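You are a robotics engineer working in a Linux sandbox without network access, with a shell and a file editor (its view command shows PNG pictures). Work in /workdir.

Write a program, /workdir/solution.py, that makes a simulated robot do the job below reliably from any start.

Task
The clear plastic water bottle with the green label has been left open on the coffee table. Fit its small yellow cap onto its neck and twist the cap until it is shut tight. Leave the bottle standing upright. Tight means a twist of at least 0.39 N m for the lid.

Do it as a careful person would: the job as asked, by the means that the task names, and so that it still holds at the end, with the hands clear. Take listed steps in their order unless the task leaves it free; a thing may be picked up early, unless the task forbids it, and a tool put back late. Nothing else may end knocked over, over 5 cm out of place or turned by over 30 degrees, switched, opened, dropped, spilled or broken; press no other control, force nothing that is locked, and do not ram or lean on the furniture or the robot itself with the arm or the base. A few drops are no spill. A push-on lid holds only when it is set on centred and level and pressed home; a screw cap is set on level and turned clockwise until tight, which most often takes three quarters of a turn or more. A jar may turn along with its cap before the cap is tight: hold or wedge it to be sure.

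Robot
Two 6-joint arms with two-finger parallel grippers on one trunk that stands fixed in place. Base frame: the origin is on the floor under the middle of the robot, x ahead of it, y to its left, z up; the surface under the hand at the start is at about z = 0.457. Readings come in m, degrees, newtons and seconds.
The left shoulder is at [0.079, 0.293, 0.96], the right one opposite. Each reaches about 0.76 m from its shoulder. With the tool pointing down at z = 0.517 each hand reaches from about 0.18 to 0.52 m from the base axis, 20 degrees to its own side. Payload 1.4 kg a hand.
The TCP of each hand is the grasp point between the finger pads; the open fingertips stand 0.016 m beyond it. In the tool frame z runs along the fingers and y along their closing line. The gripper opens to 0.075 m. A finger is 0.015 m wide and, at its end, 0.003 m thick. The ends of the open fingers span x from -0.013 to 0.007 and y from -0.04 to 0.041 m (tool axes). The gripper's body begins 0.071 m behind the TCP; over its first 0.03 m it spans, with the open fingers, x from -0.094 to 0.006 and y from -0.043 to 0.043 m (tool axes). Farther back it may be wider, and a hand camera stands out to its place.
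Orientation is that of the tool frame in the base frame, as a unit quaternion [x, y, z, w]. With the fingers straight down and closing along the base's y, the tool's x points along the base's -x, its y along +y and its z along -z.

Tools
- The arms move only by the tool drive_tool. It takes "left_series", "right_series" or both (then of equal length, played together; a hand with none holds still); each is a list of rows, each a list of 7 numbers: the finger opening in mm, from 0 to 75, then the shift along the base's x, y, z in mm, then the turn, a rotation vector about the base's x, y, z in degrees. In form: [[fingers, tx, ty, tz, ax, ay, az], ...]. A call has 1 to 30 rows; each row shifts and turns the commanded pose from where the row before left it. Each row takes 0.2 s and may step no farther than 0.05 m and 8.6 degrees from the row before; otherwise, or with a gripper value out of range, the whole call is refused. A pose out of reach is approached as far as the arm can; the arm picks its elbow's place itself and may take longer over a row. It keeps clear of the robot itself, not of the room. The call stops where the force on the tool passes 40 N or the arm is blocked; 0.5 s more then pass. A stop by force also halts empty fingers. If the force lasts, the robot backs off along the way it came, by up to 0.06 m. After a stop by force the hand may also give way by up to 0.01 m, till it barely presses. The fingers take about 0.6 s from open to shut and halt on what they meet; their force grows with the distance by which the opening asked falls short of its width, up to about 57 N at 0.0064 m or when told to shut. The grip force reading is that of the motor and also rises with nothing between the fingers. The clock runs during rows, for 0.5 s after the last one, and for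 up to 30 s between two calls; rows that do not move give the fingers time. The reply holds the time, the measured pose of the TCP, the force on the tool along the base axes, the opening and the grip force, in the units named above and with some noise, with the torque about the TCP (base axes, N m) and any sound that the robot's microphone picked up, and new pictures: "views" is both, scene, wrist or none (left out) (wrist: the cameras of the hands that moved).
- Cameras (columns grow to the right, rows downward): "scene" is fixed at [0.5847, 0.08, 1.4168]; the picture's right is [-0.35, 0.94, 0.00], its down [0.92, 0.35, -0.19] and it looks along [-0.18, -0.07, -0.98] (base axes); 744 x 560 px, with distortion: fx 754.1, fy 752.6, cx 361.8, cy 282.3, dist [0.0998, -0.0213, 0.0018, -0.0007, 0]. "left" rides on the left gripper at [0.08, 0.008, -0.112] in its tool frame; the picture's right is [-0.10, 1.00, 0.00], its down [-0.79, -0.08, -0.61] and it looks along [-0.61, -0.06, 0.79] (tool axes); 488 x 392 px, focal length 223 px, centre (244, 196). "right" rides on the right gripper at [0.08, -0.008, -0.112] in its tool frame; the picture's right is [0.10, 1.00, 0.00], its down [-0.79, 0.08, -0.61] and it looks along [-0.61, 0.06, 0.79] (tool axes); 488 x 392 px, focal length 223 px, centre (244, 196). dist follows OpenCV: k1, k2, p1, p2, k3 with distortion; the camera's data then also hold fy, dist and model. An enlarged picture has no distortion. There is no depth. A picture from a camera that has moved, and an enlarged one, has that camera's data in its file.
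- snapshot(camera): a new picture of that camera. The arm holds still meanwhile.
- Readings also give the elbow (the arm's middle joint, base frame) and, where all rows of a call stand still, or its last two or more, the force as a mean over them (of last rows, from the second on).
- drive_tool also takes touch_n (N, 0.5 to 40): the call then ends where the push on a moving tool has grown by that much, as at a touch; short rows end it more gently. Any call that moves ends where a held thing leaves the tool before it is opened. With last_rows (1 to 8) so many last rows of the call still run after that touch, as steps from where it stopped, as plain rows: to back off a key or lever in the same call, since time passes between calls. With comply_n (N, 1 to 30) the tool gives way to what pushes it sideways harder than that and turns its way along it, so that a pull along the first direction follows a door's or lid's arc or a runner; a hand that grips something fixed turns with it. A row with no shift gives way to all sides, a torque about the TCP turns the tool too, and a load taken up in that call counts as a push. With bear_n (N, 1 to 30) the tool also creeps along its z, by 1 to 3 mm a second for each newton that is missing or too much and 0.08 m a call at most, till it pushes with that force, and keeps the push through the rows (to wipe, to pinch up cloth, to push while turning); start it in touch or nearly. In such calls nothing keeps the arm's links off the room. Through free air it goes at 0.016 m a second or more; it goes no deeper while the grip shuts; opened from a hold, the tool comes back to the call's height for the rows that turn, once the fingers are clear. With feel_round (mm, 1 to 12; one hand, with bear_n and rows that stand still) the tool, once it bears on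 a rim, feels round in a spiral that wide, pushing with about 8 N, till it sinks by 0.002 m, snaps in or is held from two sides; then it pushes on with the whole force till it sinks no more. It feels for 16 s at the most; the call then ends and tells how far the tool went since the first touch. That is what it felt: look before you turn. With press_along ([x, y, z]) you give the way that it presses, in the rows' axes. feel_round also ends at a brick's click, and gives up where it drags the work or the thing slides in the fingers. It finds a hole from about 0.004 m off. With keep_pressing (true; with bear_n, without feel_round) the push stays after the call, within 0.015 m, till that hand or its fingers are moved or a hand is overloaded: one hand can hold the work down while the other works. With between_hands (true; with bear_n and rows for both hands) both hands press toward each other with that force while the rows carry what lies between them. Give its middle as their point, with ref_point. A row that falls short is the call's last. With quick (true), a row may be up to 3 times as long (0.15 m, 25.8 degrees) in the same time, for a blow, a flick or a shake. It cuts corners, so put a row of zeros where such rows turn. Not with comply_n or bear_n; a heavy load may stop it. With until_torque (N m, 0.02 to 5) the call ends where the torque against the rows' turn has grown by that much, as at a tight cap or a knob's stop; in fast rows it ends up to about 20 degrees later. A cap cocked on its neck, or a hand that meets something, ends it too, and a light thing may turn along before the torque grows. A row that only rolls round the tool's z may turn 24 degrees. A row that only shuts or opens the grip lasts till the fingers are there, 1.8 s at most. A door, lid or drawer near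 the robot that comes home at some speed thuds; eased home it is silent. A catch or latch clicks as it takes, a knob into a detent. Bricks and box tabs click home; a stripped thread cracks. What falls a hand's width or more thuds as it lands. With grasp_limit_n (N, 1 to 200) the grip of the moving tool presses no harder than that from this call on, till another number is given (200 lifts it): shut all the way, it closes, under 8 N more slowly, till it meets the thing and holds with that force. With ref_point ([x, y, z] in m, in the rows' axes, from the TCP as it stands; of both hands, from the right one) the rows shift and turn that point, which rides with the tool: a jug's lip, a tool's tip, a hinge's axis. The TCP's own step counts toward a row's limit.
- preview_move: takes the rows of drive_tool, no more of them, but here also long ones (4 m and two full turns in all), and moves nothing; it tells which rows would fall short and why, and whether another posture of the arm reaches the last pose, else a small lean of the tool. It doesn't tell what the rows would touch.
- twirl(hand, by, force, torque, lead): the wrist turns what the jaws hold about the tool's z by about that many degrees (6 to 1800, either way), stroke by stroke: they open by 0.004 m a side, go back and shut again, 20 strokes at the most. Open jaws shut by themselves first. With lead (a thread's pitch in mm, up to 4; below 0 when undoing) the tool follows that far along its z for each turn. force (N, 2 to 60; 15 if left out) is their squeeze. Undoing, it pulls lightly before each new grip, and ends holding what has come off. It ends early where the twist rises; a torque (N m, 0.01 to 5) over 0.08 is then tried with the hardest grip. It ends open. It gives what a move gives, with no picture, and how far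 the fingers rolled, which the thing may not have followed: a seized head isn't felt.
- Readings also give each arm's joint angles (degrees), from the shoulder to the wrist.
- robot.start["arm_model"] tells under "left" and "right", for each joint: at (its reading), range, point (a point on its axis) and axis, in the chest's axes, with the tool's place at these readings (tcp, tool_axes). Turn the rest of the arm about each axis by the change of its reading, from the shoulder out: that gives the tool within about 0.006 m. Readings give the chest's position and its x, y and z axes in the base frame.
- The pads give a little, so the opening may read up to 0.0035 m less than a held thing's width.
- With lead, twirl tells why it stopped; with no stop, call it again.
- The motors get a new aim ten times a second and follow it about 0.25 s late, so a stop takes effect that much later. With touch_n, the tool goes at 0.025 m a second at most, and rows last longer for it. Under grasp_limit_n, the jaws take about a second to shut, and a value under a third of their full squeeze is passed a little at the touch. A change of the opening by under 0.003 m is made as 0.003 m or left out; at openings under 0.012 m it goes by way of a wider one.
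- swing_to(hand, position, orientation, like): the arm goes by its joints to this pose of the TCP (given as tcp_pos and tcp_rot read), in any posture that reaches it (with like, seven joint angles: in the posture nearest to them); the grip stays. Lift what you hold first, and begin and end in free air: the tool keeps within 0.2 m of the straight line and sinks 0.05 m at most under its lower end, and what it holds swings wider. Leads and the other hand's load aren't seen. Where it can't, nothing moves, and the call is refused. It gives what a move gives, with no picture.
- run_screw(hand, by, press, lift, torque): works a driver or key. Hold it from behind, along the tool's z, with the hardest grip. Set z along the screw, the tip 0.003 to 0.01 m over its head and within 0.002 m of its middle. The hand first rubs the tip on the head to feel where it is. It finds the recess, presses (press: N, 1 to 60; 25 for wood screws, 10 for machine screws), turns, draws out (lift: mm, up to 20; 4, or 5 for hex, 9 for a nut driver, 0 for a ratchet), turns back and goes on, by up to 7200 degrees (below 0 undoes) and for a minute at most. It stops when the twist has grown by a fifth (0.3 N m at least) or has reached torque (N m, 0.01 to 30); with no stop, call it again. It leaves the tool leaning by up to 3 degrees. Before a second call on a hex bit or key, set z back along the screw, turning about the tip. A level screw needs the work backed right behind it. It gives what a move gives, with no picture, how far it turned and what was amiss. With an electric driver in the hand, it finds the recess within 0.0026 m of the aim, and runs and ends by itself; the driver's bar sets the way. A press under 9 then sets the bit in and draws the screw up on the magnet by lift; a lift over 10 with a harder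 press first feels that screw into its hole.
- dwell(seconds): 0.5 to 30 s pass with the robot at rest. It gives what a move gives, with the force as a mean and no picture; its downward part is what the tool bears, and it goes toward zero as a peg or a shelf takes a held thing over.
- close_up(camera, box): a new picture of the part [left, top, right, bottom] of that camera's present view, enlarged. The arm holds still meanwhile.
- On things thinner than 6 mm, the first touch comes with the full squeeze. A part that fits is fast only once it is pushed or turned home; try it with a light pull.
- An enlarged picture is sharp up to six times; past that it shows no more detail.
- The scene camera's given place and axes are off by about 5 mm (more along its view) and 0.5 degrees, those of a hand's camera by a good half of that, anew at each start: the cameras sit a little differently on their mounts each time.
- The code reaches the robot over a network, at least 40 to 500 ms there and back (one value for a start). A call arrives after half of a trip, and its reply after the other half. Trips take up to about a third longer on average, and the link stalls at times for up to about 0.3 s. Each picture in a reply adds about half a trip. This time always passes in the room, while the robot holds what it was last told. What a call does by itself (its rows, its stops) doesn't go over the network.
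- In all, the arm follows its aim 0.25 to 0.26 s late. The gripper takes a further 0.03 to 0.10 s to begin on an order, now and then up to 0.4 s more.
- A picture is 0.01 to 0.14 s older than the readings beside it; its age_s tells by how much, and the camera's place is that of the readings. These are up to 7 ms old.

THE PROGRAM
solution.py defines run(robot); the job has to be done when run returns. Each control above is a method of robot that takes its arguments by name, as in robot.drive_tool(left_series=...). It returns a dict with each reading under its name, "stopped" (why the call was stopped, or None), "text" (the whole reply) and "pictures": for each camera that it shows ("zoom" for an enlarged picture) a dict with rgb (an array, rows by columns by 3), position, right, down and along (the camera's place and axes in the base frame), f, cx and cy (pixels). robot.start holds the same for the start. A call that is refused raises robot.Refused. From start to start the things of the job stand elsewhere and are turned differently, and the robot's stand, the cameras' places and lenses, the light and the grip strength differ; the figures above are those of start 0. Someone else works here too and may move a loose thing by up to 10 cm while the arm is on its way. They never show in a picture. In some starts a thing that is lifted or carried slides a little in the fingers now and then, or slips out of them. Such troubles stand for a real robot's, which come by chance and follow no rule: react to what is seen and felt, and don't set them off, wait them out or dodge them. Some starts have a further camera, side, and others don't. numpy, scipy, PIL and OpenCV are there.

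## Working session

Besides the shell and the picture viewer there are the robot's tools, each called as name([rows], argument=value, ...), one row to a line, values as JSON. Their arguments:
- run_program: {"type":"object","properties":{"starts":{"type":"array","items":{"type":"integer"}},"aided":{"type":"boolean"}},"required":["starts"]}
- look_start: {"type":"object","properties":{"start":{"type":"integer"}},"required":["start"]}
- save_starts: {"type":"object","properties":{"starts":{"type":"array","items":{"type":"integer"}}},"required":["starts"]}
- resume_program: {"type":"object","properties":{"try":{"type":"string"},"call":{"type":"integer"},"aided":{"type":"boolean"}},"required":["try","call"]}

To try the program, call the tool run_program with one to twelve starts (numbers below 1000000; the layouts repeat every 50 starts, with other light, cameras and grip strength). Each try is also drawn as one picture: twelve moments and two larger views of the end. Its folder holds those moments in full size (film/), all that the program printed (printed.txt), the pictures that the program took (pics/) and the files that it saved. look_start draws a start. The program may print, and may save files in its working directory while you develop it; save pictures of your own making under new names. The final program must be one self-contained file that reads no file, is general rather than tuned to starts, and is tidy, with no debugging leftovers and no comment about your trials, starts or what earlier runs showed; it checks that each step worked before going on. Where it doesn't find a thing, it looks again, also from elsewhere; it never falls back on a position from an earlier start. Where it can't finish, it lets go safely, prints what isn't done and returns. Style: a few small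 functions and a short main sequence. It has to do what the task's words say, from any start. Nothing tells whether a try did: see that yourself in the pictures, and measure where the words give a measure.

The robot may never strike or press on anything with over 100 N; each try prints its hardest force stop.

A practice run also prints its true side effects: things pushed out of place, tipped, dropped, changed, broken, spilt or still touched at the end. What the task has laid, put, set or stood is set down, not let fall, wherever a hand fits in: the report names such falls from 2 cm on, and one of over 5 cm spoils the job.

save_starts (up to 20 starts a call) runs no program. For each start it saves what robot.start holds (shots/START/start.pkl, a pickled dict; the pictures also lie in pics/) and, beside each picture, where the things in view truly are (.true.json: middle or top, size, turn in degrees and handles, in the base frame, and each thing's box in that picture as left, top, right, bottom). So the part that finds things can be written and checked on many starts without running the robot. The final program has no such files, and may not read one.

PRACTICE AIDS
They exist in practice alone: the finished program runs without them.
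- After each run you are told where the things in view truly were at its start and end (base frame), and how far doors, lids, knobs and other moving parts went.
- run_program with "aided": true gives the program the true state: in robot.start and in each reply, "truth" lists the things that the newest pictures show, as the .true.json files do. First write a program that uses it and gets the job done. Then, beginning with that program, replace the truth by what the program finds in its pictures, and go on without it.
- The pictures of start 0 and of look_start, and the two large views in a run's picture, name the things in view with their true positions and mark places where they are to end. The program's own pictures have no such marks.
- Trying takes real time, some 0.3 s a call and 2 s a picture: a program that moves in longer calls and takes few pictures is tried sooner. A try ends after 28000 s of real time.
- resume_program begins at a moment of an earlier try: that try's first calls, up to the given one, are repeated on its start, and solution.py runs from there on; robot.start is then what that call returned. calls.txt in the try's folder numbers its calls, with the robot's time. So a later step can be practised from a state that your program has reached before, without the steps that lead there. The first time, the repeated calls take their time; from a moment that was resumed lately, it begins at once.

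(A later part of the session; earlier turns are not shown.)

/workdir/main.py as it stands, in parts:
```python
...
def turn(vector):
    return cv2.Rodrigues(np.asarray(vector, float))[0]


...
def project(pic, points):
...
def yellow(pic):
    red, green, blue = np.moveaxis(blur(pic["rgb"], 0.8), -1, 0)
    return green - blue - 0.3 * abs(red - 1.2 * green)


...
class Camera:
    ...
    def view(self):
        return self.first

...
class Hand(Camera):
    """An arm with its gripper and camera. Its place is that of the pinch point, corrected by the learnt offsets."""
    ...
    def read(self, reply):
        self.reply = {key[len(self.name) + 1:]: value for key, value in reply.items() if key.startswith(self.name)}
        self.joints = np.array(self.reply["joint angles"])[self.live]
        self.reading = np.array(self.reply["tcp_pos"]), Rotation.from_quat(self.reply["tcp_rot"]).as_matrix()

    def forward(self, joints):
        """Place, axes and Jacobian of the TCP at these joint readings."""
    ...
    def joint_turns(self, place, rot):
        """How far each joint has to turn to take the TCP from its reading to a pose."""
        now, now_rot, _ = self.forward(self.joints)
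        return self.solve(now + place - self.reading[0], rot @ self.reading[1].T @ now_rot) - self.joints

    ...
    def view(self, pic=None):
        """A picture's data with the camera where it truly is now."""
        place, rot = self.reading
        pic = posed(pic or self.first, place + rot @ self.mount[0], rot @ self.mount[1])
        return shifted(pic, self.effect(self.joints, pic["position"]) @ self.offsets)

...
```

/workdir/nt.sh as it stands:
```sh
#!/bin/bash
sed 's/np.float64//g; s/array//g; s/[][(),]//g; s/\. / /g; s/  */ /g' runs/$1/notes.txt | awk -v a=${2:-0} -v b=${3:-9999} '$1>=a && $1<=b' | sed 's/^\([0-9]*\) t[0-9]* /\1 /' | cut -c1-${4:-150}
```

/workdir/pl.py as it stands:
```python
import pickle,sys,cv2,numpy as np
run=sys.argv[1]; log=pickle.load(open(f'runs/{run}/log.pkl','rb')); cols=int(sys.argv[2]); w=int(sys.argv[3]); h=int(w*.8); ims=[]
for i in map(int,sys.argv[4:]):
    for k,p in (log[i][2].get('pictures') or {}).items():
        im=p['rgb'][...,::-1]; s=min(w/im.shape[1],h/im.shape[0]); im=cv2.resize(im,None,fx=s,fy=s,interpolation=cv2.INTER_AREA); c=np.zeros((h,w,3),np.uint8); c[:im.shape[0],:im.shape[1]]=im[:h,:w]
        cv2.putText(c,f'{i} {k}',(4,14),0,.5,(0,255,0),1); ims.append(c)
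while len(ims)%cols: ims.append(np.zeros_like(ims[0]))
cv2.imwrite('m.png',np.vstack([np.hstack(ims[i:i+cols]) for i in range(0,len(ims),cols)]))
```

```bash
cd /workdir && python3 sm.py 027 520; ./nt.sh 027_start53 4 110 200 | head -50
```

```text
50: [t209 461 93 667 t0 t0 turned 262] SU4 PI11 c(3 26.4 48) SE29 hT CH55 HO56 c(15.7 41.7 78 0.6) MA90 c(9.5 20 23.1 110) CARRY TI129 WF13:.12/.13 WT12:.58/.65 WT2:.54/.61 WI179 T:at its end (1 is at the shoulder) 0.005@184 WI190
53: [t267 588 -49 463 t0 t0 turned None] SU4 PI11 c(13 25.3 48) !43 the cap is not between the fingers! WI43 SU46 PI53 c(23 25.4 45) !77 the cap is out of sight! WI77 SU80 PI87 c(25 25.4 45) c(58.2 10.9 45) c(22 25.4 48) !153 the cap is not between the fingers! WI153 SU156 PI163 c(26 25.4 45) c(60.2 10.9 45) c(22 25.4 48) !228 the cap is not between the fingers! WI228 SU231 PI238 c(26 25.4 48) c(57.2 10.9 45) c(23 25.4 48) !303 the cap is not between the fingers! WI303 SU306 PI313 c(24 25.4 48) !347 the cap is not betw
55: [t219 466 93 667 t0 t0 turned 264] SU4 PI11 SE21 hT CH47 HO48 MA58 c(298 20 16.2 110) CARRY TI88 WF13:.07/.04 WT14:.59/.71 WT2:.64/.73 WI138 WI149
56: [t235 405 70 667 t0 t0 turned 264] SU4 PI11 SE21 c(4.5 96.9) hT CH51 HO52 c(3.3 97.1 72 0.6) MA68 c(519 0 41.2 130) CARRY TI98 WF13:.07/.03 WT14:.59/.67 WT2:.56/.77 WI147 WI158
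67: [t239 448 79 667 t0 t0 turned 263] SU4 PI11 SE21 hT CH41 HO42 MA51 c(58.5 20 8.3 110) T:can't take that pose from this posture 0.0@81 CARRY TI83 WF13:.05/.06 WT14:.60/.63 WT2:.47/.76 WI133 WI144
70: [t220 403 79 667 t0 t0 turned 261] SU4 PI11 SE23 c(3 83.1) hF hF hT CH85 HO86 MA100 c(374 0 45.7 130) CARRY TI137 WF13:.10/.02 WT13:.51/.65 WT2:.59/.56 WI187 WI198
76: [t192 427 55 667 t0 t0 turned 262] SU4 PI11 SE21 hT CH41 HO42 MA53 c(162 20 -8.7 110) CARRY TI84 WF13:.05/.08 WT14:.50/.60 WT2:.50/.63 WI132 WI143
78: [t195 438 56 667 t0 t0 turned 262] SU4 PI17 c(9.8 68.6 45) SE32 hT CH54 HO55 MA64 c(106 20 -1.7 110) CARRY TI93 WF13:.07/.03 WT12:.54/.65 WT2:.61/.65 WI141 WI152
4 fingers -0.1 0.2 0.3 q0.70
4 grain None
4 SURVEY | lid - bot 593 50 563 y-73 t0
6 measure bottle ok 588.2 48.2 653.8 d 1.2 -0.8 -3.2 lean -0 -0 q0.87 l0.96 | lid - bot 593 50 563 y-73 t0
7 measure cap ok 595.2 -55.1 435.4 d 14.2 -3.6 -28.1 lean -0 -0 q0.81 l1.00 | lid - bot 593 50 563 y-73 t0
9 fingers 0.1 -0.1 -1 q0.89
9 grain -9.7 -4.2 -3.3 2.1 -2.3 0 sd 0.9 0.8 0.6
10 measure bottle ok 591.2 49.1 653.5 d 2.7 1.6 -3.5 lean 0 0 q0.85 l0.91 | lid 587 -49 463 y-135 t0 bot 593 50 563 y-73 t0
11 measure cap ok 585.6 -52.4 452.7 d 3.1 -0.9 -10.8 lean 0 0 q0.82 l1.00 | lid 587 -49 463 y-135 t0 bot 593 50 563 y-73 t0
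11 PICK_CAP | lid 587 -49 463 y-135 t0 bot 593 50 563 y-73 t0
28 choose right 13.0 25.3 48 
31 grain -6.6 -3.7 1.2 -0.1 -0.3 0.3 sd 0.8 1 0.7
32 measure cap ok 584.9 -52.1 460.7 d 6.4 5 -2.8 lean 0 -0 q0.70 l0.94 | lid 587 -49 463 y-135 t0 bot 593 50 563 y-73 t0
33 settle right 585.2 -50.3 486 miss 0 -2 1 sag -0.1 0.5 -0.3 0 -0.1 -0.1
34 measure cap ok 585.1 -51.2 462 d 0.2 0.8 1.3 lean -0 -0 q0.69 l0.93 | lid 587 -49 463 y-135 t0 bot 593 50 563 y-73 t0
42 settle right 584.8 -51.3 471.9 miss -2 0 -8 1 -1 -5 3 2 -2 -1 -1 -7 0 1 -6 0 -1 -6 -2 0 -7 0 0 -6 sag -0.1 -0.3 -0.6 0.4 -0 0.1
43 grip 0 20 right 590.1 -49.1 477.9 lag -2.1 -1.3 -2.9 F -0.7 -1.4 0.7 w 0.0 34.4
43 PRINT close_bottle: the cap is not between the fingers
43 WITHDRAW | lid 587 -49 463 y-135 t0 bot 593 50 563 y-73 t0
44 grip 55 right 590.8 -48.6 478.9 lag -1.4 -0.8 -2 F 1.6 0.5 -2.5 w 0.0551 0.0
45 nudge 0 0 268.1 right 588.2 -51.2 736 lag -5.1 -3.9 -12.7 F -1.5 -0.2 -2.3 w 0.0551 0.0
46 SURVEY | lid 587 -49 463 y-135 t0 bot 593 50 563 y-73 t0
48 measure bottle ok 588.3 48.2 653.7 d 1.3 -0.8 -3.3 lean -0 -0 q0.87 l0.96 | lid 587 -49 463 y-135 t0 bot 593 50 563 y-73 t0
49 measure cap ok 595.3 -55.1 435.2 d 14.3 -2.1 -28.3 lean 0 -0 q0.81 l1.00 | lid 587 -49 463 y-135 t0 bot 593 50 563 y-73 t0
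51 fingers 0.2 -0.1 -0.8 q0.88
51 grain -0.6 0.9 0.2 -0.1 -0 -0.2 sd 0.9 0.9 0.6
52 measure bottle ok 590.1 49.1 654.4 d 1.6 0.1 -2.6 lean 0 -0 q0.84 l0.93 | lid 587 -49 463 y-135 t0 bot 593 50 563 y-73 t0
53 measure cap ok 585.2 -51.9 453.2 d 2.7 -0.4 -10.3 lean 0 0 q0.84 l1.00 | lid 587 -49 463 y-135 t0 bot 593 50 563 y-73 t0
53 PICK_CAP | lid 587 -49 463 y-135 t0 bot 593 50 563 y-73 t0
71 choose right 23.0 25.4 45 
74 grain -1.7 -0.8 1 -0.1 -0.1 0.2 sd 0.8 0.9 0.7
75 measure cap ok 584.1 -52.6 461.1 d 1.1 0.9 -2.4 lean 0 -0 q0.70 l0.89 | lid 587 -49 463 y-135 t0 bot 593 50 563 y-73 t0
76 settle right 586.7 -51.4 487.8 miss -3 -1 -1 sag -0 0.2 0.4 -0.3 -0.1 -0 
77 measure cap FAIL 573 -56.1 457 d -11.1 -3.6 -4.1 lean -0 0 q0.32 l0.78 | lid 587 -49 463 y-135 t0 bot 593 50 563 y-73 t0
77 PRINT close_bottle: the cap is out of sight
77 WITHDRAW | lid 587 -49 463 y-135 t0 bot 593 50 563 y-73 t0
78 nudge 0 0 259.3 right 573.4 -58.8 724.1 lag -7.5 -3.8 -13.3 F -2.8 -1.9 -1.9 w 0.0551 0.0
79 nudge 0 0 22.9 right 577.8 -57.2 750.8 lag -3.4 -2.3 -9.6 F -5.4 -2.6 -0.8 w 0.0751 0.0
80 SURVEY | lid 587 -49 463 y-135 t0 bot 593 50 563 y-73 t0
82 measure bottle ok 588.2 48.2 653.7 d 1.2 -0.8 -3.3 lean -0 -0 q0.87 l0.96 | lid 587 -49 463 y-135 t0 bot 593 50 563 y-73 t0
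83 measure cap ok 595.2 -55.1 435.4 d 15.7 -3.6 -28.1 lean 0 -0 q0.79 l1.00 | lid 587 -49 463 y-135 t0 bot 593 50 563 y-73 t0
85 fingers 0.2 -0.1 -0.5 q0.89
85 grain 0.8 -0.3 1.6 -0 0.1 -0.1 sd 0.9 0.8 0.6
86 measure bottle ok 590.1 49.5 654.3 d 1.6 0.5 -2.7 lean 0 -0 q0.84 l0.89 | lid 587 -49 463 y-135 t0 bot 593 50 563 y-73 t0
87 measure cap ok 584.9 -51.7 453.6 d 2.4 -0.2 -9.9 lean 0 0 q0.81 l1.00 | lid 587 -49 463 y-135 t0 bot 593 50 563 y-73 t0
87 PICK_CAP | lid 587 -49 463 y-135 t0 bot 593 50 563 y-73 t0
105 choose right 25.0 25.4 45 
```

```bash
cd /workdir && python3 - <<'E'
import pickle,numpy as np
np.set_printoptions(suppress=True,linewidth=200,precision=1)
for run,a,b in (('027_start53',32,45),('027_start53',142,154),('027_start50',20,30)):
    L=pickle.load(open(f'runs/{run}/log.pkl','rb')); print(run)
    for i in range(a,b):
        n,kw,o=L[i]
        if n=='drive_tool' and 'right_series' in kw: print(i,np.array(o['right_joint angles'])[[0,1,3,4]],np.array(o['right_tcp_pos'])*1000,np.sum(kw['right_series'],0)[1:],'F',o['right_ft_force'],'OOR' if 'out of reach' in o['text'] else '')
E
./nt.sh 027_start53 105 350 200 | grep -E 'settle|grip 0|FAIL' ; ./nt.sh 027_start50 11 30 200 | grep -E 'settle|grip 0|FAIL|measure'; python3 pl.py 027_start53 2 600 34 77
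```

```text
027_start53
33 [ 25.5 111.1  37.7 -14.2] [587.7 -49.3 485.8] [ 23.4   9.7 -56.9  -0.1   0.8   0.5] F [-1.9, -0.1, 4.2] 
35 [ 25.4 117.2  27.8 -10.5] [589.2 -50.2 473.3] [ 5.9  1.4 -6.7  0.6 -1.1 -1. ] F [3.1, 1.7, -1.7] 
36 [ 25.5 117.5  28.  -11.1] [586.6 -49.6 470.4] [-3.3  1.8 -3.   0.6  0.2  0.4] F [-5.6, -2.8, 5.9] 
37 [ 25.5 117.8  27.9 -10.8] [585.1 -52.2 467.8] [ 1.  -2.7  0.2 -1.  -0.2 -0.1] F [-6.3, -3.7, 6.5] 
38 [ 25.5 117.2  28.5 -11.9] [588.8 -48.9 472.9] [ 6.7  5.5  9.   1.  -1.   0.6] F [-1.7, -0.4, 1.3] 
39 [ 25.3 117.1  28.8 -11.7] [587.9 -51.4 471.5] [-4.6 -3.8 -6.2 -0.5  0.9 -1. ] F [-7.2, -2.6, 8.2] 
40 [ 25.5 117.   28.9 -11.8] [587.4 -49.6 471.7] [ 1.2  3.1  2.4  0.2 -0.   0.4] F [4.3, 1.6, -3.6] 
41 [ 25.4 118.3  25.4  -9.2] [590.  -50.2 472.6] [ 2.7 -1.3  2.   0.   0.   0.1] F [4.9, 3.1, -3.9] 
42 [ 25.5 117.   28.8 -11.5] [587.3 -50.3 471.6] [ 2.6  3.4  5.1  0.3 -0.9 -0.3] F [0.7, 1.9, -4.0] 
43 [ 25.5 116.9  27.7 -10.8] [592.5 -48.1 477.5] [0. 0. 0. 0. 0. 0.] F [-0.7, -1.4, 0.7] 
44 [ 25.5 116.8  27.9 -11.2] [593.2 -47.6 478.4] [0. 0. 0. 0. 0. 0.] F [1.6, 0.5, -2.5] 
027_start53
142 [ 25.4 111.1  38.1 -13.4] [584.2 -51.9 482.6] [-8.2  0.9 -6.3  0.3  1.3  0.2] F [-5.8, -1.8, 6.4] 
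143 [ 25.4 111.5  37.2 -13.4] [586.  -50.9 483.4] [15.5  6.5 17.1  0.7 -2.4 -0.3] F [-2.5, -1.6, 0.1] 
145 [ 25.4 116.3  28.8 -11.3] [592.  -48.2 478. ] [ -4.5  -4.5 -20.3  -0.2   0.1  -0.1] F [1.9, 1.1, -0.1] 
146 [ 25.4 116.5  29.  -12. ] [592.1 -48.5 477.1] [ 1.   1.8  0.9  0.3 -0.2  0.3] F [-1.3, 0.0, 2.6] 
147 [ 25.4 117.2  27.2 -10.6] [592.9 -47.5 477.3] [ 2.6  1.6  3.4 -0.1 -0.2  0.1] F [3.7, 1.5, -2.8] 
148 [ 25.4 117.   28.1 -11.5] [591.3 -48.6 475.4] [-3.6 -2.6 -4.6 -0.1  0.3 -0.2] F [-5.2, -1.7, 7.1] 
149 [ 25.4 116.8  28.5 -11.6] [591.2 -48.6 475.7] [ 0.7  0.8  1.3 -0.2  0.1  0.2] F [-1.7, 0.2, 1.7] 
150 [ 25.4 117.2  27.4 -10.7] [591.6 -48.3 475.9] [ 1.8  0.8  2.3  0.  -0.1  0. ] F [1.3, 0.3, -1.1] 
151 [ 25.4 117.1  29.  -11.9] [587.  -50.2 471.1] [-3.3 -1.9 -4.3 -0.1  0.2 -0.4] F [3.9, 1.8, -5.5] 
152 [ 25.3 117.4  28.3 -11.4] [588.  -50.7 471.1] [ 3.1  1.1  4.   0.1 -0.1  0.1] F [-0.7, 0.4, -0.1] 
153 [ 25.3 117.1  28.5 -11.5] [588.5 -50.4 472.2] [0. 0. 0. 0. 0. 0.] F [-4.1, -1.7, 3.0] 
027_start50
21 [ 27.4  50.1  96.7 -16.9] [562.5 -46.6 768.8] [140.3 -68.  -37.2  21.6 -31.5 -14.6] F [-1.7, 0.0, 3.5] 
22 [ 27.2  90.   73.8 -33.7] [565.6 -46.8 553. ] [   2.2    1.1 -213.6    0.     0.    -0. ] F [-3.5, -1.0, 5.0] 
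25 [ 26.7 105.2  51.5 -26.9] [583.6 -41.9 502.3] [ 15.3   1.2 -52.9  -0.3   0.6   0. ] F [0.3, 1.0, 0.2] 
27 [ 26.9 110.8  43.5 -24.2] [581.3 -41.2 482.8] [ -1.7   2.8 -19.5  -0.2   0.1  -0. ] F [-8.7, -4.6, 10.2] 
28 [ 26.8 110.9  43.2 -24.1] [582.7 -41.6 483.4] [0. 0. 0. 0. 0. 0.] F [-0.8, 0.2, 2.0] 
29 [ 26.8 103.4  55.5 -26.9] [571.2 -47.5 498.7] [ 0.  0. 30.  0.  0.  0.] F [4.5, 2.3, -5.4] 
143 settle right 582.4 -52.8 484.1 miss -6 -2 -6 3 2 4 1 1 3 sag -0.1 -0.5 -0.1 -0.3 -0.1 -0.1
152 settle right 584.4 -52.7 472.1 miss -3 -1 -13 -3 -1 -12 -4 -2 -12 -3 -1 -10 -2 -1 -10 -3 -1 -10 2 1 -6 1 1 -6 sag -0.1 -0.3 -1.1 0.9 -0 -0.2
153 grip 0 20 right 584.8 -52.4 473.2 lag -2.6 0 -2 F -4.1 -1.7 3.0 w 0.0 32.2
218 settle right 581.4 -52.3 483.7 miss -7 -3 -7 3 1 4 sag -0.1 0.6 -0.9 0.5 -0.1 -0 
227 settle right 587 -50.1 477.1 miss -1 0 -10 0 -3 -10 -3 0 -11 -2 -3 -10 1 0 -8 -2 -1 -10 -2 -1 -10 -2 -1 -11 sag -0.1 0.9 -1.1 0.3 0.1 -0 
228 grip 0 20 right 584.7 -51.4 473.8 lag -1.3 0.6 0.2 F -1.7 0.5 0.3 w 0.0 34.9
293 settle right 584.3 -51.8 486.5 miss -5 0 -4 0 -1 1 sag -0.1 0.8 -1.1 0.8 0.2 -0.1
302 settle right 583.6 -48.6 474.6 miss -3 1 -12 -4 -2 -13 -3 -1 -12 -2 -1 -11 -2 -1 -11 -4 -1 -12 -3 -1 -11 1 -1 -8 sag 0.1 0.5 -0.8 0.3 0.3 -0.1
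303 grip 0 20 right 584.4 -48.2 476.6 lag -1.4 -0.5 0.5 F -1.3 -0.9 1.1 w 0.0 40.9
337 settle right 582.4 -53.4 483.5 miss -3 -1 -3 3 0 4 sag -0 0.8 -1 0.4 0.2 0.1
346 settle right 590.8 -49.7 481.3 miss -3 -1 -14 -3 -1 -14 -2 -1 -13 -3 -2 -14 -4 -3 -15 -3 -2 -13 -4 -2 -14 -6 -2 -15 sag -0 1.5 -2 1.1 -0.2 -0.1
347 grip 0 20 right 590.8 -49.1 480.4 lag -1 0.7 0.7 F 0.8 0.4 -0.8 w 0.0 3.3
11 measure cap ok 591.7 -38.8 452.3 d 4.7 -2.3 -11.2 lean 0 -0 q0.80 l1.00 | lid 587 -49 463 y-135 t0 bot 564 136 563 y72 t0
24 measure cap ok 586.5 -42.5 461.8 d 1.3 0.2 -1.7 lean 0 -0 q0.69 l0.88 | lid 587 -49 463 y-135 t0 bot 564 136 563 y72 t0
25 settle right 586.4 -42.5 485.4 miss 0 0 2 sag -0.1 -0 0.2 0.1 -0.1 -0.1
26 measure cap ok 585.6 -41.9 462.9 d -0.9 0.7 1.2 lean -0 -0 q0.64 l0.79 | lid 587 -49 463 y-135 t0 bot 564 136 563 y72 t0
27 settle right 583.8 -41.9 465.9 miss 2 0 1 sag -0.1 0.1 -0.3 0.4 -0.1 -0.1
28 grip 0 20 right 585.2 -42.3 466.5 lag 4.1 2.3 6 F -0.8 0.2 2.0 w 0.0307 16.2
```

View /workdir/m.png

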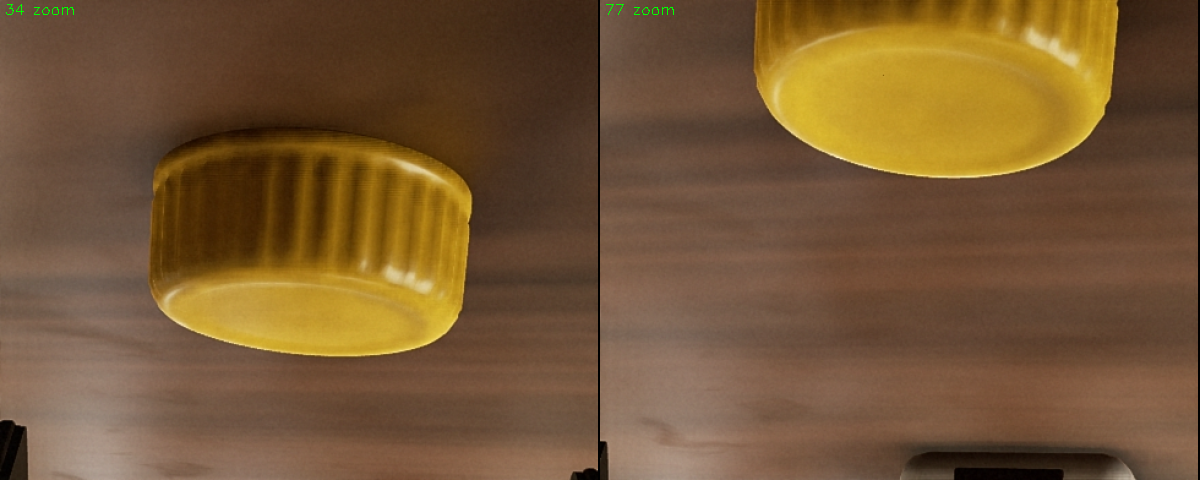

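```bash
cd /workdir && head -20 runs/026_start25/map.txt; python3 - <<'E'
import pickle,numpy as np
np.set_printoptions(suppress=True,linewidth=200,precision=1)
L=pickle.load(open(f'runs/027_start53/log.pkl','rb'))
for i in (33,34,35,73,74,75,76,77,78):
    n,kw,o=L[i]
    if n=='drive_tool': print(i,o['time'],np.array(o['right_joint angles'])[[0,1,3,4]],np.array(o['right_tcp_pos'])*1000,len(kw['right_series']),np.sum(kw['right_series'],0)[1:],'F',o['right_ft_force'])
    else:
        for p in o['pictures'].values(): print(i,n,o.get('time'),p['position']*1000,p['along']*100,p.get('age_s'))
from main import *
class R: start=L[0][2]
h=Hand(R,'right')
for i in (33,76):
    h.read(L[i][2]); v=h.view(); print(i,v['position']*1000,v['along']*100)
E
```

```text
  arrive   0.0  -4.8  -4.8  -4.9  -5.0 lag [ 0.  0.  0.] [ 0.7 -2.4  0.9]
     -26   2.4   2.5   2.4   2.4   2.3 lag [ 2.4 -4.3  2. ] [ 2.4 -4.3  2. ]
      -3   0.1   0.1   0.1   0.1   0.1 lag [ 1.8 -3.7  1.9] [ 1.8 -3.6  1.8]
      -3   1.4   1.4   1.3   1.3   1.2 lag [ 1.8 -3.4  1.3] [ 1.8 -3.4  1.3]
       3 -11.7 -11.8 -11.8 -11.8 -11.8 lag [ 0.6 -3.6  1.3] [ 0.7 -3.7  1.4]
       3 -16.2 -16.2 -16.1 -16.0 -15.9 lag [ 0.8 -5.   2.2] [ 0.9 -5.   2.1]
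       3 -13.0 -13.0 -12.9 -12.9 -12.8 lag [ 2.2 -7.2  3.4] [ 2.2 -7.2  3.4]
       3 -15.4 -15.3 -15.2 -15.1 -15.0 lag [ 2.  -7.2  3.7] [ 2.  -7.2  3.7]
       3 -11.9 -11.9 -11.8 -11.7 -11.6 lag [ 1.4 -5.4  2.7] [ 1.5 -5.4  2.7]
      20 -17.5 -17.2 -17.1 -16.9 -16.8 lag [ 0.8 -5.2  2.4] [ 0.9 -5.2  2.4]
      -3 -13.4 -13.6 -13.6 -13.5 -13.5 lag [ 1.1 -5.   2.1] [ 1.1 -5.   2.1]
      -3 -10.5 -10.4 -10.3 -10.3 -10.2 lag [ 1.5 -5.2  1.9] [ 1.4 -4.9  2. ]
      -3   0.9   0.9   0.9   0.9   0.9 lag [ 1.2 -2.2  0.7] [ 2.2 -4.2  1.8]
      -3  -2.9  -4.5  -4.6  -4.6  -4.7 lag [ 1.9 -4.4  1.9] [ 1.9 -4.7  2. ]
      -3  -8.0  -8.0  -8.0  -8.0  -8.0 lag [ 2.2 -6.1  2.6] [ 2.2 -6.1  2.6]
     -20 -12.5 -12.4 -12.3 -12.3 -12.3 lag [ 1.2 -5.   1.9] [ 1.3 -5.   1.8]
      30 -12.8  -8.0  -7.9  -7.8  -7.7 lag [ 0.7 -4.   1.9] [ 0.8 -3.3  1.6]
     -26 -12.1 -12.5 -12.5 -12.5 -12.5 lag [-0.6 -1.2 -0.2] [ 1.1 -4.7  1.7]
  arrive -12.5 -12.4 -12.4 -12.3 -12.2 lag [-1.4 -0.6  0.3] [-1.4 -0.6  0.3]
     -26  -0.4  -0.4  -0.5  -0.6  -0.6 lag [ 0.1 -0.3  0. ] [ 0.1 -0.4  0.1]
33 26.0 [ 25.5 111.1  37.7 -14.2] [587.7 -49.3 485.8] 7 [ 23.4   9.7 -56.9  -0.1   0.8   0.5] F [-1.9, -0.1, 4.2]
34 close_up None [ 468.3 -114.5  507.6] [ 86.9  47.9 -12.4] 0.116
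35 28.5 [ 25.4 117.2  27.8 -10.5] [589.2 -50.2 473.3] 9 [ 5.9  1.4 -6.7  0.6 -1.1 -1. ] F [3.1, 1.7, -1.7]
73 65.5 [ 25.6  92.4  65.1 -19.4] [566.  -59.5 537. ] 10 [   1.1    0.5 -213.7    0.     0.    -0. ] F [-3.6, -0.9, 4.4]
74 snapshot None [ 447.7 -123.   567.1] [ 86.5  46.8 -18.4] 0.108
75 close_up None [ 447.7 -123.   567.1] [ 86.5  46.8 -18.4] 0.114
76 68.6 [ 25.4 113.2  30.1  -5.6] [590.3 -49.9 488.3] 7 [ 17.7   6.2 -54.   -0.2   0.6   0.3] F [4.9, 3.3, -3.1]
77 close_up None [ 471.6 -114.1  516.8] [ 86.4  47.1 -17.6] 0.119
78 71.7 [25.2 60.2 80.9 -1. ] [575.7 -58.  725.3] 12 [  0.    0.  259.3   0.    0.    0. ] F [-2.8, -1.9, -1.9]
33 [ 468.4 -114.7  507.3] [ 86.9  47.8 -12.4]
76 [ 471.8 -114.2  516.8] [ 86.5  47.1 -17.5]
```

```bash
cd /workdir && python3 - <<'E'
import pickle,numpy as np
np.set_printoptions(suppress=True,linewidth=200,precision=1)
L=pickle.load(open(f'runs/027_start53/log.pkl','rb'))
from main import *
for i in (32,34,75,77,141,144):
    n,kw,o=L[i]
    if n!='close_up': print(i,n); continue
    p=o['pictures']['zoom']; y=yellow(p)>50; ys,xs=np.nonzero(y)
    print(i,kw,p['rgb'].shape,'f %.0f cx %.0f cy %.0f'%(p['f'],p['cx'],p['cy']),'true cap px',project(p,np.array([.587,-.049,.4635])),'blob',xs.min(),xs.max(),ys.min(),ys.max(),'age',p['age_s'],o['text'][:200].replace('\n',' '))
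print(L[76][2]['text'])
print(np.array(L[76][1]['right_series']))
E
```

```text
32 {'camera': 'right', 'box': [202, 50, 284, 115]} (392, 488, 3) f 1327 cx 250 cy 872 true cap px [279.6 312.7] blob 141 381 106 319 age 0.111 5.95 times; it has an f, cx and cy of its own
34 {'camera': 'right', 'box': [197, 99, 289, 172]} (392, 488, 3) f 1183 cx 249 cy 517 true cap px [267.6 289. ] blob 124 385 113 291 age 0.116 5.30 times; it has an f, cx and cy of its own
75 {'camera': 'right', 'box': [203, 56, 285, 122]} (392, 488, 3) f 1325 cx 244 cy 832 true cap px [273.9 277.2] blob 131 375 73 297 age 0.114 5.94 times; it has an f, cx and cy of its own
77 {'camera': 'right', 'box': [200, 97, 291, 170]} (392, 488, 3) f 1196 cx 236 cy 531 true cap px [270.2 283.5] blob 126 423 0 145 age 0.119 5.36 times; it has an f, cx and cy of its own
141 drive_tool
144 {'camera': 'right', 'box': [200, 105, 290, 178]} (392, 488, 3) f 1198 cx 239 cy 489 true cap px [256.5 283.4] blob 116 373 114 286 age 0.113 5.37 times; it has an f, cx and cy of its own
time: 68.6
left_tcp_pos: [0.3312, 0.3294, 0.8572]
left_tcp_rot: [0.342, 0.939, -0.014, 0.039]
left_ft_force: [2.0, -0.5, -1.0]
left_moment: [-0.02, -0.06, 0.03]
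left_width: 0.0751
left_grip_force: 0.1
left_joint angles: [-1.9, 10.4, 0.0, 121.6, 44.5, 86.8, -41.8]
left_elbow: [0.128, 0.3022, 1.22]
right_tcp_pos: [0.5903, -0.0499, 0.4883]
right_tcp_rot: [-0.204, 0.91, 0.076, 0.353]
right_ft_force: [4.9, 3.3, -3.1]
right_moment: [-0.02, 0.14, -0.04]
right_width: 0.0551
right_grip_force: 0.0
right_joint angles: [25.4, 113.2, 0.0, 30.1, -5.6, 90.4, 0.0]
right_elbow: [0.2969, -0.187, 0.8561]
right joints allow a turn about the tool's z of: [120.0, -120.0]
chest position: [0.0001, -0.0, 0.9599]
chest axes: [[1.0, 0.0, 0.0], [0.0, 1.0, 0.0], [0.0, 0.0, 1.0]]
head pan, tilt: [27.0, 51.9]
[[ 55.    3.9   1.4 -12.   -0.    0.1   0.1]
 [ 55.    3.7   1.3 -11.4  -0.    0.1   0.1]
 [ 55.    3.3   1.2 -10.2  -0.    0.1   0.1]
 [ 55.    2.8   1.   -8.5  -0.    0.1   0.1]
 [ 55.    2.1   0.7  -6.4  -0.    0.1   0. ]
 [ 55.    1.3   0.5  -4.   -0.    0.    0. ]
 [ 55.    0.4   0.2  -1.4  -0.    0.    0. ]]
```

```bash
cd /workdir && ./nt.sh 027_start67 51 86 170; ./nt.sh 027_start50 90 132 170 | grep -v nudge;  ./nt.sh 027_start70 100 140 170 | grep -v nudge
```

```text
51 grip 0 36 right 515.4 27.2 565.4 lag 3 0.6 6.3 F -0.6 -0.9 3.4 w 0.063 31.0
51 MAKE_ROOM | lid 509 16 670 y-121 t1 bot 507 16 564 y25 t1
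56 choose left 58.5 20 8.3 110 
61 settle right 512.7 26.3 576.1 miss 6 5 14 8 6 12 8 3 11 5 2 7 3 1 4 sag 0.1 -1.8 -1 -2 -1.4 0.4
65 settle right 444.3 76.4 576.2 miss 3 1 4 3 2 5 4 2 5 2 2 4 sag 0 -1.4 -0.9 -2 -1.3 0 
66 nudge -0 -0 -3 right 444.1 76.9 574.3 lag -13.4 -10.2 -22.8 F -1.3 -1.5 0.3 w 0.063 31.0
67 nudge -0 -0 -3 right 444 76.9 571.6 lag -13.5 -10.2 -22.6 F -2.2 -3.3 1.6 w 0.063 31.2
68 nudge -0 -0 -3 right 444.9 76.8 569.4 lag -12.6 -10.3 -21.8 F -2.6 -1.2 0.2 w 0.063 30.8
69 nudge -0 -0 -3 right 445.4 77.8 567.6 lag -12.1 -9.3 -20.6 F -2.8 -1.9 0.6 w 0.063 30.6
70 nudge -0 -0 -3 right 447.5 78.9 567.3 lag -9.9 -8.3 -18 F -2.2 -1.9 2.3 w 0.063 30.9
71 nudge -0 -0 -3 right 448.5 80.3 567.1 lag -8.9 -7 -15.4 F -2.6 -2.0 2.8 w 0.063 31.0
72 nudge -0 -0 -3 right 450.5 80.2 566.9 lag -6.9 -7.1 -12.7 F -4.5 -3.7 7.5 w 0.063 31.0
73 nudge -0 -0 -3 right 449.9 82.5 566.7 lag -7.4 -4.8 -10 F -4.6 -4.0 8.9 w 0.063 31.4
74 nudge -0 -0 -3 right 451.2 83.5 566.7 lag -6.1 -3.9 -7.1 F -2.9 -2.4 5.4 w 0.063 30.3
75 nudge -0 -0 -3 right 451.9 85.1 566.9 lag -5.3 -2.4 -4 F -0.8 -0.3 0.5 w 0.063 30.9
76 nudge -0 -0 -3 right 451.8 86.2 566.3 lag -5.4 -1.3 -1.6 F -5.2 -5.1 10.1 w 0.063 31.3
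77 nudge -0 -0 -3 right 453.2 87.3 566.6 lag -3.9 -0.3 1.6 F -4.3 -2.0 6.9 w 0.063 31.3
78 nudge -0 -0 -3 right 453 88.6 566.4 lag -4 0.9 4.3 F -3.4 -3.3 7.1 w 0.063 30.8
79 nudge -0 -0 -3 right 453.7 90.2 566.1 lag -3.2 2.5 6.9 F -4.0 -3.1 8.3 w 0.063 31.2
80 nudge -0 -0 -3 right 454.1 90.5 566 lag -2.8 2.7 9.7 F -4.6 -4.8 12.3 w 0.063 30.5
81 TEXT "right hand out of reach approached as far as the arm can: row 1 row 1: the arm can't take that pose from this posture; short by 0.0 m and 3.0 degrees"
81 grip 75 right 453.2 91 567.3 lag 0 0 0 F 0.5 -0.3 0.1 w 0.0749 0.1
82 grip 0 36 right 453.7 91.2 567.7 lag 0.5 0.2 0.3 F -0.1 -0.6 1.0 w 0.063 31.0
82 carry 446 78 457 | lid 446 79 670 y-113 t1 bot 447 79 564 y33 t1
83 choose left 0.0 10 51 160.
83 TIGHTEN | lid 446 79 670 y-113 t1 bot 447 79 564 y33 t1
85 fingers -0.4 0.1 -1.1 q0.88
85 grain -5.9 5.4 -6.8 0.3 -0.3 0.2 sd 1.3 1.1 0.6
86 measure bottle ok 455.6 72.4 663.3 d 1.9 0.1 -5.7 lean -0 -0 q0.78 l0.99 | lid 446 79 670 y-113 t1 bot 447 79 564 y33 t1
90 grip 0 36 right 573.5 157.1 581.8 lag 5.1 5.7 13.6 F -4.1 -4.3 7.9 w 0.0622 33.7
90 MAKE_ROOM | lid 564 135 670 y-121 t0 bot 564 135 564 y72 t0
95 choose left 9.5 20 23.1 110 
103 settle right 571.1 154.1 587.3 miss 4 5 13 5 5 13 4 4 12 4 4 12 3 6 12 4 4 11 3 4 11 2 3 9 sag 0 -2 -1.6 -2 0.2 0.1
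111 settle right 449.6 109.7 587 miss -3 1 6 2 0 8 0 3 8 5 1 10 2 4 9 3 2 10 2 3 10 4 2 10 sag -0.1 -1.5 -0.7 -2 -0.6 0.2
127 grip 75 right 464.7 126.2 581.9 lag 2.2 3.6 7.6 F -1.4 -1.2 4.2 w 0.075 0.2
128 grip 0 36 right 463.3 126.1 580.4 lag 0.8 3.5 6.1 F -2.3 -0.8 3.3 w 0.0617 34.2
128 carry 454 112 457 | lid 460 96 670 y-94 t0 bot 460 96 564 y99 t0
129 choose left 0.0 10 54.9 160 
129 TIGHTEN | lid 460 96 670 y-94 t0 bot 460 96 564 y99 t0
131 fingers -0.1 -0.1 -0.8 q0.82
131 grain 2 1.9 -2.2 0.3 0.3 0.2 sd 0.8 0.8 0.6
132 measure bottle ok 458.5 103.9 666.4 d 0.8 1.5 -2.6 lean 0 0 q0.75 l0.97 | lid 460 96 670 y-94 t0 bot 460 96 564 y99 t0
100 grip 0 36 right 275.9 -4.4 562.1 lag 5.2 -1.2 2.5 F -1.0 0.9 -1.2 w 0.0623 35.8
100 MAKE_ROOM | lid 278 -14 670 y-79 t0 bot 278 -14 564 y139 t0
105 choose left 374.0 0 45.7 130 
113 settle right 269.6 -7.9 570.9 miss 8 8 13 3 5 10 8 5 9 2 2 5 7 3 7 4 3 5 8 5 7 6 3 6 sag 0.6 -0.7 -0.5 -2 -1.9 0.9
119 settle right 388 75.5 570.8 miss 8 1 3 6 3 9 9 5 10 4 3 7 4 2 6 4 2 6 sag 0.4 -1.7 -0.8 -2 -1.3 0.4
135 grip 75 right 401 90.3 560.1 lag -2 -2 2 F 0.5 -0.3 0.7 w 0.0745 0.0
136 grip 0 36 right 401 90.3 560.1 lag -2 -2 2 F 0.2 -0.3 -0.1 w 0.0616 35.1
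136 carry 392 78 457 | lid 400 79 670 y-83 t0 bot 400 79 563 y135 t0
137 choose left 0.0 10 48.3 160 
137 TIGHTEN | lid 400 79 670 y-83 t0 bot 400 79 563 y135 t0
139 fingers -0.2 0 -1.3 q0.85
139 grain 3.5 8.6 -3.2 0.8 -0.7 0.1 sd 0.5 0.5 0.4
140 measure bottle ok 397 75.5 659 d 3.1 1.1 -10 lean -0 0 q0.80 l0.96 | lid 400 79 670 y-83 t0 bot 400 79 563 y135 t0
```

```bash
cd /workdir && ./nt.sh 027_start70 23 86 170 | grep -v happ
```

```text
23 nudge 0 0 30 right 473.4 -82.5 486.3 lag -2.5 -3 -5.3 F 0.8 -0.2 -5.1 w 0.0306 16.2
23 SET_CAP_ON | lid 471 -88 482 y-135 t1 bot 279 -13 563 y138 t0
24 nudge 0 0 260.7 right 478.3 -81.4 747.9 lag 2 -2.2 -4.3 F 2.8 2.0 -2.4 w 0.0306 16.8
29 choose right 3.0 83.067
31 grain 12.1 -2.2 -19.3 0.1 -0.5 0 sd 1 0.8 0.6
32 measure bottle ok 285.5 -6.9 644 d 0.6 13.6 -13 lean 0 -0 q0.83 l0.64 | lid 283 -20 738 y-81 t2 bot 279 -13 563 y138 t0
35 rel -1.2 -2.4 32.4 L -0.0 -7.2 T -0.6 -3.1 31.0 t7/0 N -3.0 0.7 6.0 lag 1.3 ld 4.9 -0.0 2.2 q 93 78
37 rel -1.9 -1.6 27.3 L 0.1 -7.0 T -1.7 -2.2 26.0 t7/0 N -1.4 0.2 3.0 lag 1.0 ld 5.1 -0.2 1.8 q 90 79
39 rel -2.6 -0.9 23.9 L 0.1 -7.0 T -2.9 -1.4 23.0 t7/0 N 0.1 0.3 0.6 lag 1.3 ld 5.3 -0.3 1.7 q 89 80
41 rel -1.3 -1.7 21.0 L -0.3 -8.2 T 0.2 -2.0 19.0 t8/1 N 2.7 -0.4 1.1 lag 4.5 ld 5.3 -0.4 1.7 q 84 89
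43 rel -0.6 -1.6 20.8 L -0.4 -8.6 T 1.4 -2.9 20.0 t8/2 N 5.1 -1.6 1.9 lag 7.0 ld 5.2 -0.6 1.8 q 83 85
45 rel -0.4 -1.5 20.9 L -0.6 -9.2 T 3.6 -4.6 20.0 t9/3 N 8.2 -3.0 2.3 lag 9.5 ld 5.3 -0.4 1.7 q 86 76
45 hook False
46 nudge 0 0 30 right 285 -6 695.7 lag 1.2 -1.9 -2.4 F 0.6 0.1 -3.3 w 0.0306 16.7
49 rel -3.3 1.6 39.5 L 0.6 -7.6 T -2.1 0.8 38.0 t7/0 N 0.6 -0.4 -0.6 lag 1.8 ld 5.3 -0.5 1.6 q 91 79
51 rel -3.9 1.4 34.1 L 0.5 -7.5 T -3.1 0.7 33.0 t7/0 N -0.4 0.1 0.3 lag 1.8 ld 5.4 -0.5 1.6 q 93 79
53 rel -3.9 0.9 29.5 L 0.5 -7.2 T -4.1 0.5 28.0 t7/0 N -0.3 0.0 0.4 lag 2.3 ld 5.3 -0.5 1.6 q 90 78
55 rel -4.5 -0.3 23.7 L 0.6 -6.9 T -4.0 -0.5 23.0 t7/0 N 0.0 0.2 0.5 lag 1.5 ld 5.4 -0.5 1.5 q 88 79
57 rel -2.8 -1.3 19.8 L 0.4 -7.5 T -1.9 -1.2 18.0 t7/0 N 0.6 -0.7 0.8 lag 3.9 ld 5.5 -0.4 1.6 q 90 78
59 rel -2.1 -1.4 19.7 L 0.3 -8.1 T -0.6 -3.1 19.0 t8/1 N 2.8 -2.2 1.3 lag 6.2 ld 5.4 -0.5 1.6 q 88 85
61 rel -0.6 -1.0 19.4 L -0.4 -8.7 T 1.5 -3.9 19.0 t9/3 N 5.2 -4.6 2.0 lag 8.4 ld 5.3 -0.4 1.5 q 85 78
61 hook False
62 nudge 0 0 30 right 287.3 -8.3 695.7 lag 0.8 -1.2 -1.8 F 0.3 1.6 -4.3 w 0.0306 16.6
65 rel -5.5 -1.0 40.6 L 0.6 -7.5 T -3.9 -1.4 39.0 t7/0 N 1.0 0.5 -0.9 lag 2.8 ld 5.3 -0.4 1.6 q 88 79
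67 rel -3.9 -1.5 34.9 L 0.4 -7.4 T -3.9 -1.4 34.0 t7/0 N 0.3 1.5 0.0 lag 2.3 ld 5.4 -0.5 1.4 q 91 76
69 rel -2.3 -1.9 30.0 L 0.3 -7.3 T -1.8 -2.2 29.0 t7/0 N 0.1 1.6 0.4 lag 2.5 ld 5.5 -0.4 1.4 q 90 78
71 rel -1.6 -2.5 25.0 L 0.3 -7.4 T -0.6 -3.1 24.0 t7/0 N 0.4 0.8 0.6 lag 2.8 ld 5.5 -0.3 1.5 q 87 79
73 rel -1.6 -2.4 23.9 L 0.4 -7.5 T -0.8 -2.1 22.0 t7/0 N 0.5 0.7 0.3 lag 2.8 ld 5.4 -0.4 1.5 q 85 79
75 rel -0.7 -1.6 23.4 L 0.2 -7.6 T -0.8 -2.1 22.0 t7/0 N -0.4 0.2 0.4 lag 2.6 ld 5.4 -0.1 1.7 q 84 76
77 rel -0.6 -1.6 23.4 L 0.2 -7.5 T -0.8 -2.1 22.0 t7/0 N -0.4 -0.0 0.2 lag 2.6 ld 5.5 -0.2 1.7 q 85 77
79 rel -1.3 -0.4 23.4 L 0.2 -7.5 T -0.9 -1.1 22.0 t7/0 N -0.5 -0.2 0.2 lag 2.7 ld 5.5 -0.3 1.7 q 89 79
81 rel -1.8 0.5 17.6 L 0.3 -7.4 T -2.0 -0.2 17.0 t7/0 N -0.1 -0.2 0.7 lag 3.1 ld 5.6 -0.4 1.7 q 86 81
83 rel -0.3 0.0 15.4 L 0.4 -6.8 T -1.0 -0.1 14.0 t7/0 N -1.1 0.5 0.8 lag 3.0 ld 5.5 -0.5 1.6 q 86 83
83 hook True
84 grip 55 right 281.1 -7.5 671.5 lag 1.9 -2 1.8 F 0.0 -0.8 3.0 w 0.0547 0.0
85 nudge 0 0 30 right 281.1 -8.3 696 lag 1.9 -2.9 -2.4 F 0.7 -0.6 -3.6 w 0.0547 0.0
85 CHECK_SEAT | lid 279 -14 670 y-80 t0 bot 279 -14 563 y138 t0
86 rel -0.1 0.0 13.9 L -0.6 -1.0 T 0.0 0.0 13.0 t0/0 N -0.4 -0.3 -0.7 lag -2.2 ld 5.4 -0.5 1.7 q 81 82
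86 HOLD_BOTTLE | lid 279 -14 670 y-80 t0 bot 279 -14 563 y138 t0
```

```bash
cd /workdir && cat > t8.py <<'E'
import pickle,numpy as np,glob,re
from main import *
np.set_printoptions(suppress=True,linewidth=200,precision=2)
X=[];Y=[]
for d in sorted(glob.glob('runs/027_start*')):
    L=pickle.load(open(d+'/log.pkl','rb')); N=open(d+'/notes.txt').read().split('\n')
    mk=[int(l.split()[0]) for l in N if 'MAKE_ROOM' in l]
    if not mk: continue
    st=[int(l.split()[0]) for l in N if 'settle right' in l and int(l.split()[0])>mk[0]][:2]
    class R: start=L[0][2]
    h=Hand(R,'right'); aim=h.reading; prev=h.joints; rows=[]
    for i,(n,kw,o) in enumerate(L[:st[1]+3]):
        if n!='drive_tool' or 'right_series' not in kw: continue
        for row in kw['right_series']: aim=(aim[0]+np.array(row[1:4])/1000,turn(np.radians(row[4:]))@aim[1])
        h.read(o)
        if 'out of reach' in o['text']: aim=h.reading
        lag=h.joint_turns(*aim); J=h.forward(h.joints)[2][2]
        if i>st[0]: rows.append((lag,J))
        if mk[0]-3<=i<mk[0]: base=lag
    lag=np.mean([r[0] for r in rows],0); J=np.mean([r[1] for r in rows],0)
    print(d[-2:],'lag',lag,'base',base,'Jz',J,'ratio',lag[1:5]/J[1:5],'q',h.joints.round())
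E
python3 t8.py
```

```text
50 lag [-0.06 -1.21 -0.83 -4.96 -0.78  0.06] base [ 0.12  1.7  -0.88  0.23 -0.01  0.16] Jz [ 0.   -0.54 -0.27 -0.21 -0.02  0.  ] ratio [ 2.25  3.04 23.77 48.11] q [ 39.  95.  84. -76.  64.  -5.]
55 lag [ 0.13 -1.54 -1.56 -3.76 -1.64 -0.09] base [ 0.29  0.46 -0.13  0.59  0.68  0.24] Jz [ 0.   -0.51 -0.25 -0.16 -0.05  0.  ] ratio [ 3.    6.16 24.01 36.1 ] q [ 31.  98.  73. -60.  37. -17.]
56 lag [ 0.04 -1.57 -0.78 -3.69 -1.25  0.42] base [ 0.    0.38 -0.02 -0.02  0.02 -0.31] Jz [ 0.   -0.45 -0.19 -0.14 -0.07 -0.  ] ratio [ 3.48  4.15 26.49 19.21] q [ 34.  91.  90. -60.  36. -29.]
67 lag [ 0.06 -1.07 -1.12 -4.02 -1.14  0.14] base [ 0.31  0.79 -0.6   0.74  0.33  0.48] Jz [ 0.   -0.49 -0.22 -0.15 -0.05  0.  ] ratio [ 2.21  4.98 26.52 23.72] q [ 30.  98.  79. -65.  36. -13.]
70 lag [ 0.31 -1.51 -0.87 -4.18 -1.13  0.48] base [ 0.65  0.72 -0.25 -0.7   0.42  0.5 ] Jz [ 0.   -0.45 -0.19 -0.15 -0.05  0.  ] ratio [ 3.33  4.59 27.7  21.93] q [ 34.  93.  92. -70.  38. -16.]
76 lag [ 0.09 -1.47 -0.96 -3.56 -1.08  0.14] base [ 0.49  0.58 -0.23 -0.57  0.63  0.58] Jz [ 0.   -0.46 -0.2  -0.14 -0.06  0.  ] ratio [ 3.2   4.9  25.07 19.04] q [ 29.  97.  83. -65.  34. -17.]
78 lag [ 0.03 -0.81 -1.02 -3.42 -1.17 -0.13] base [ 0.23  0.65 -0.28 -0.27  0.37  0.12] Jz [ 0.   -0.45 -0.19 -0.16 -0.04  0.  ] ratio [ 1.78  5.33 21.62 30.8 ] q [ 30.  96.  90. -80.  36. -13.]
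```

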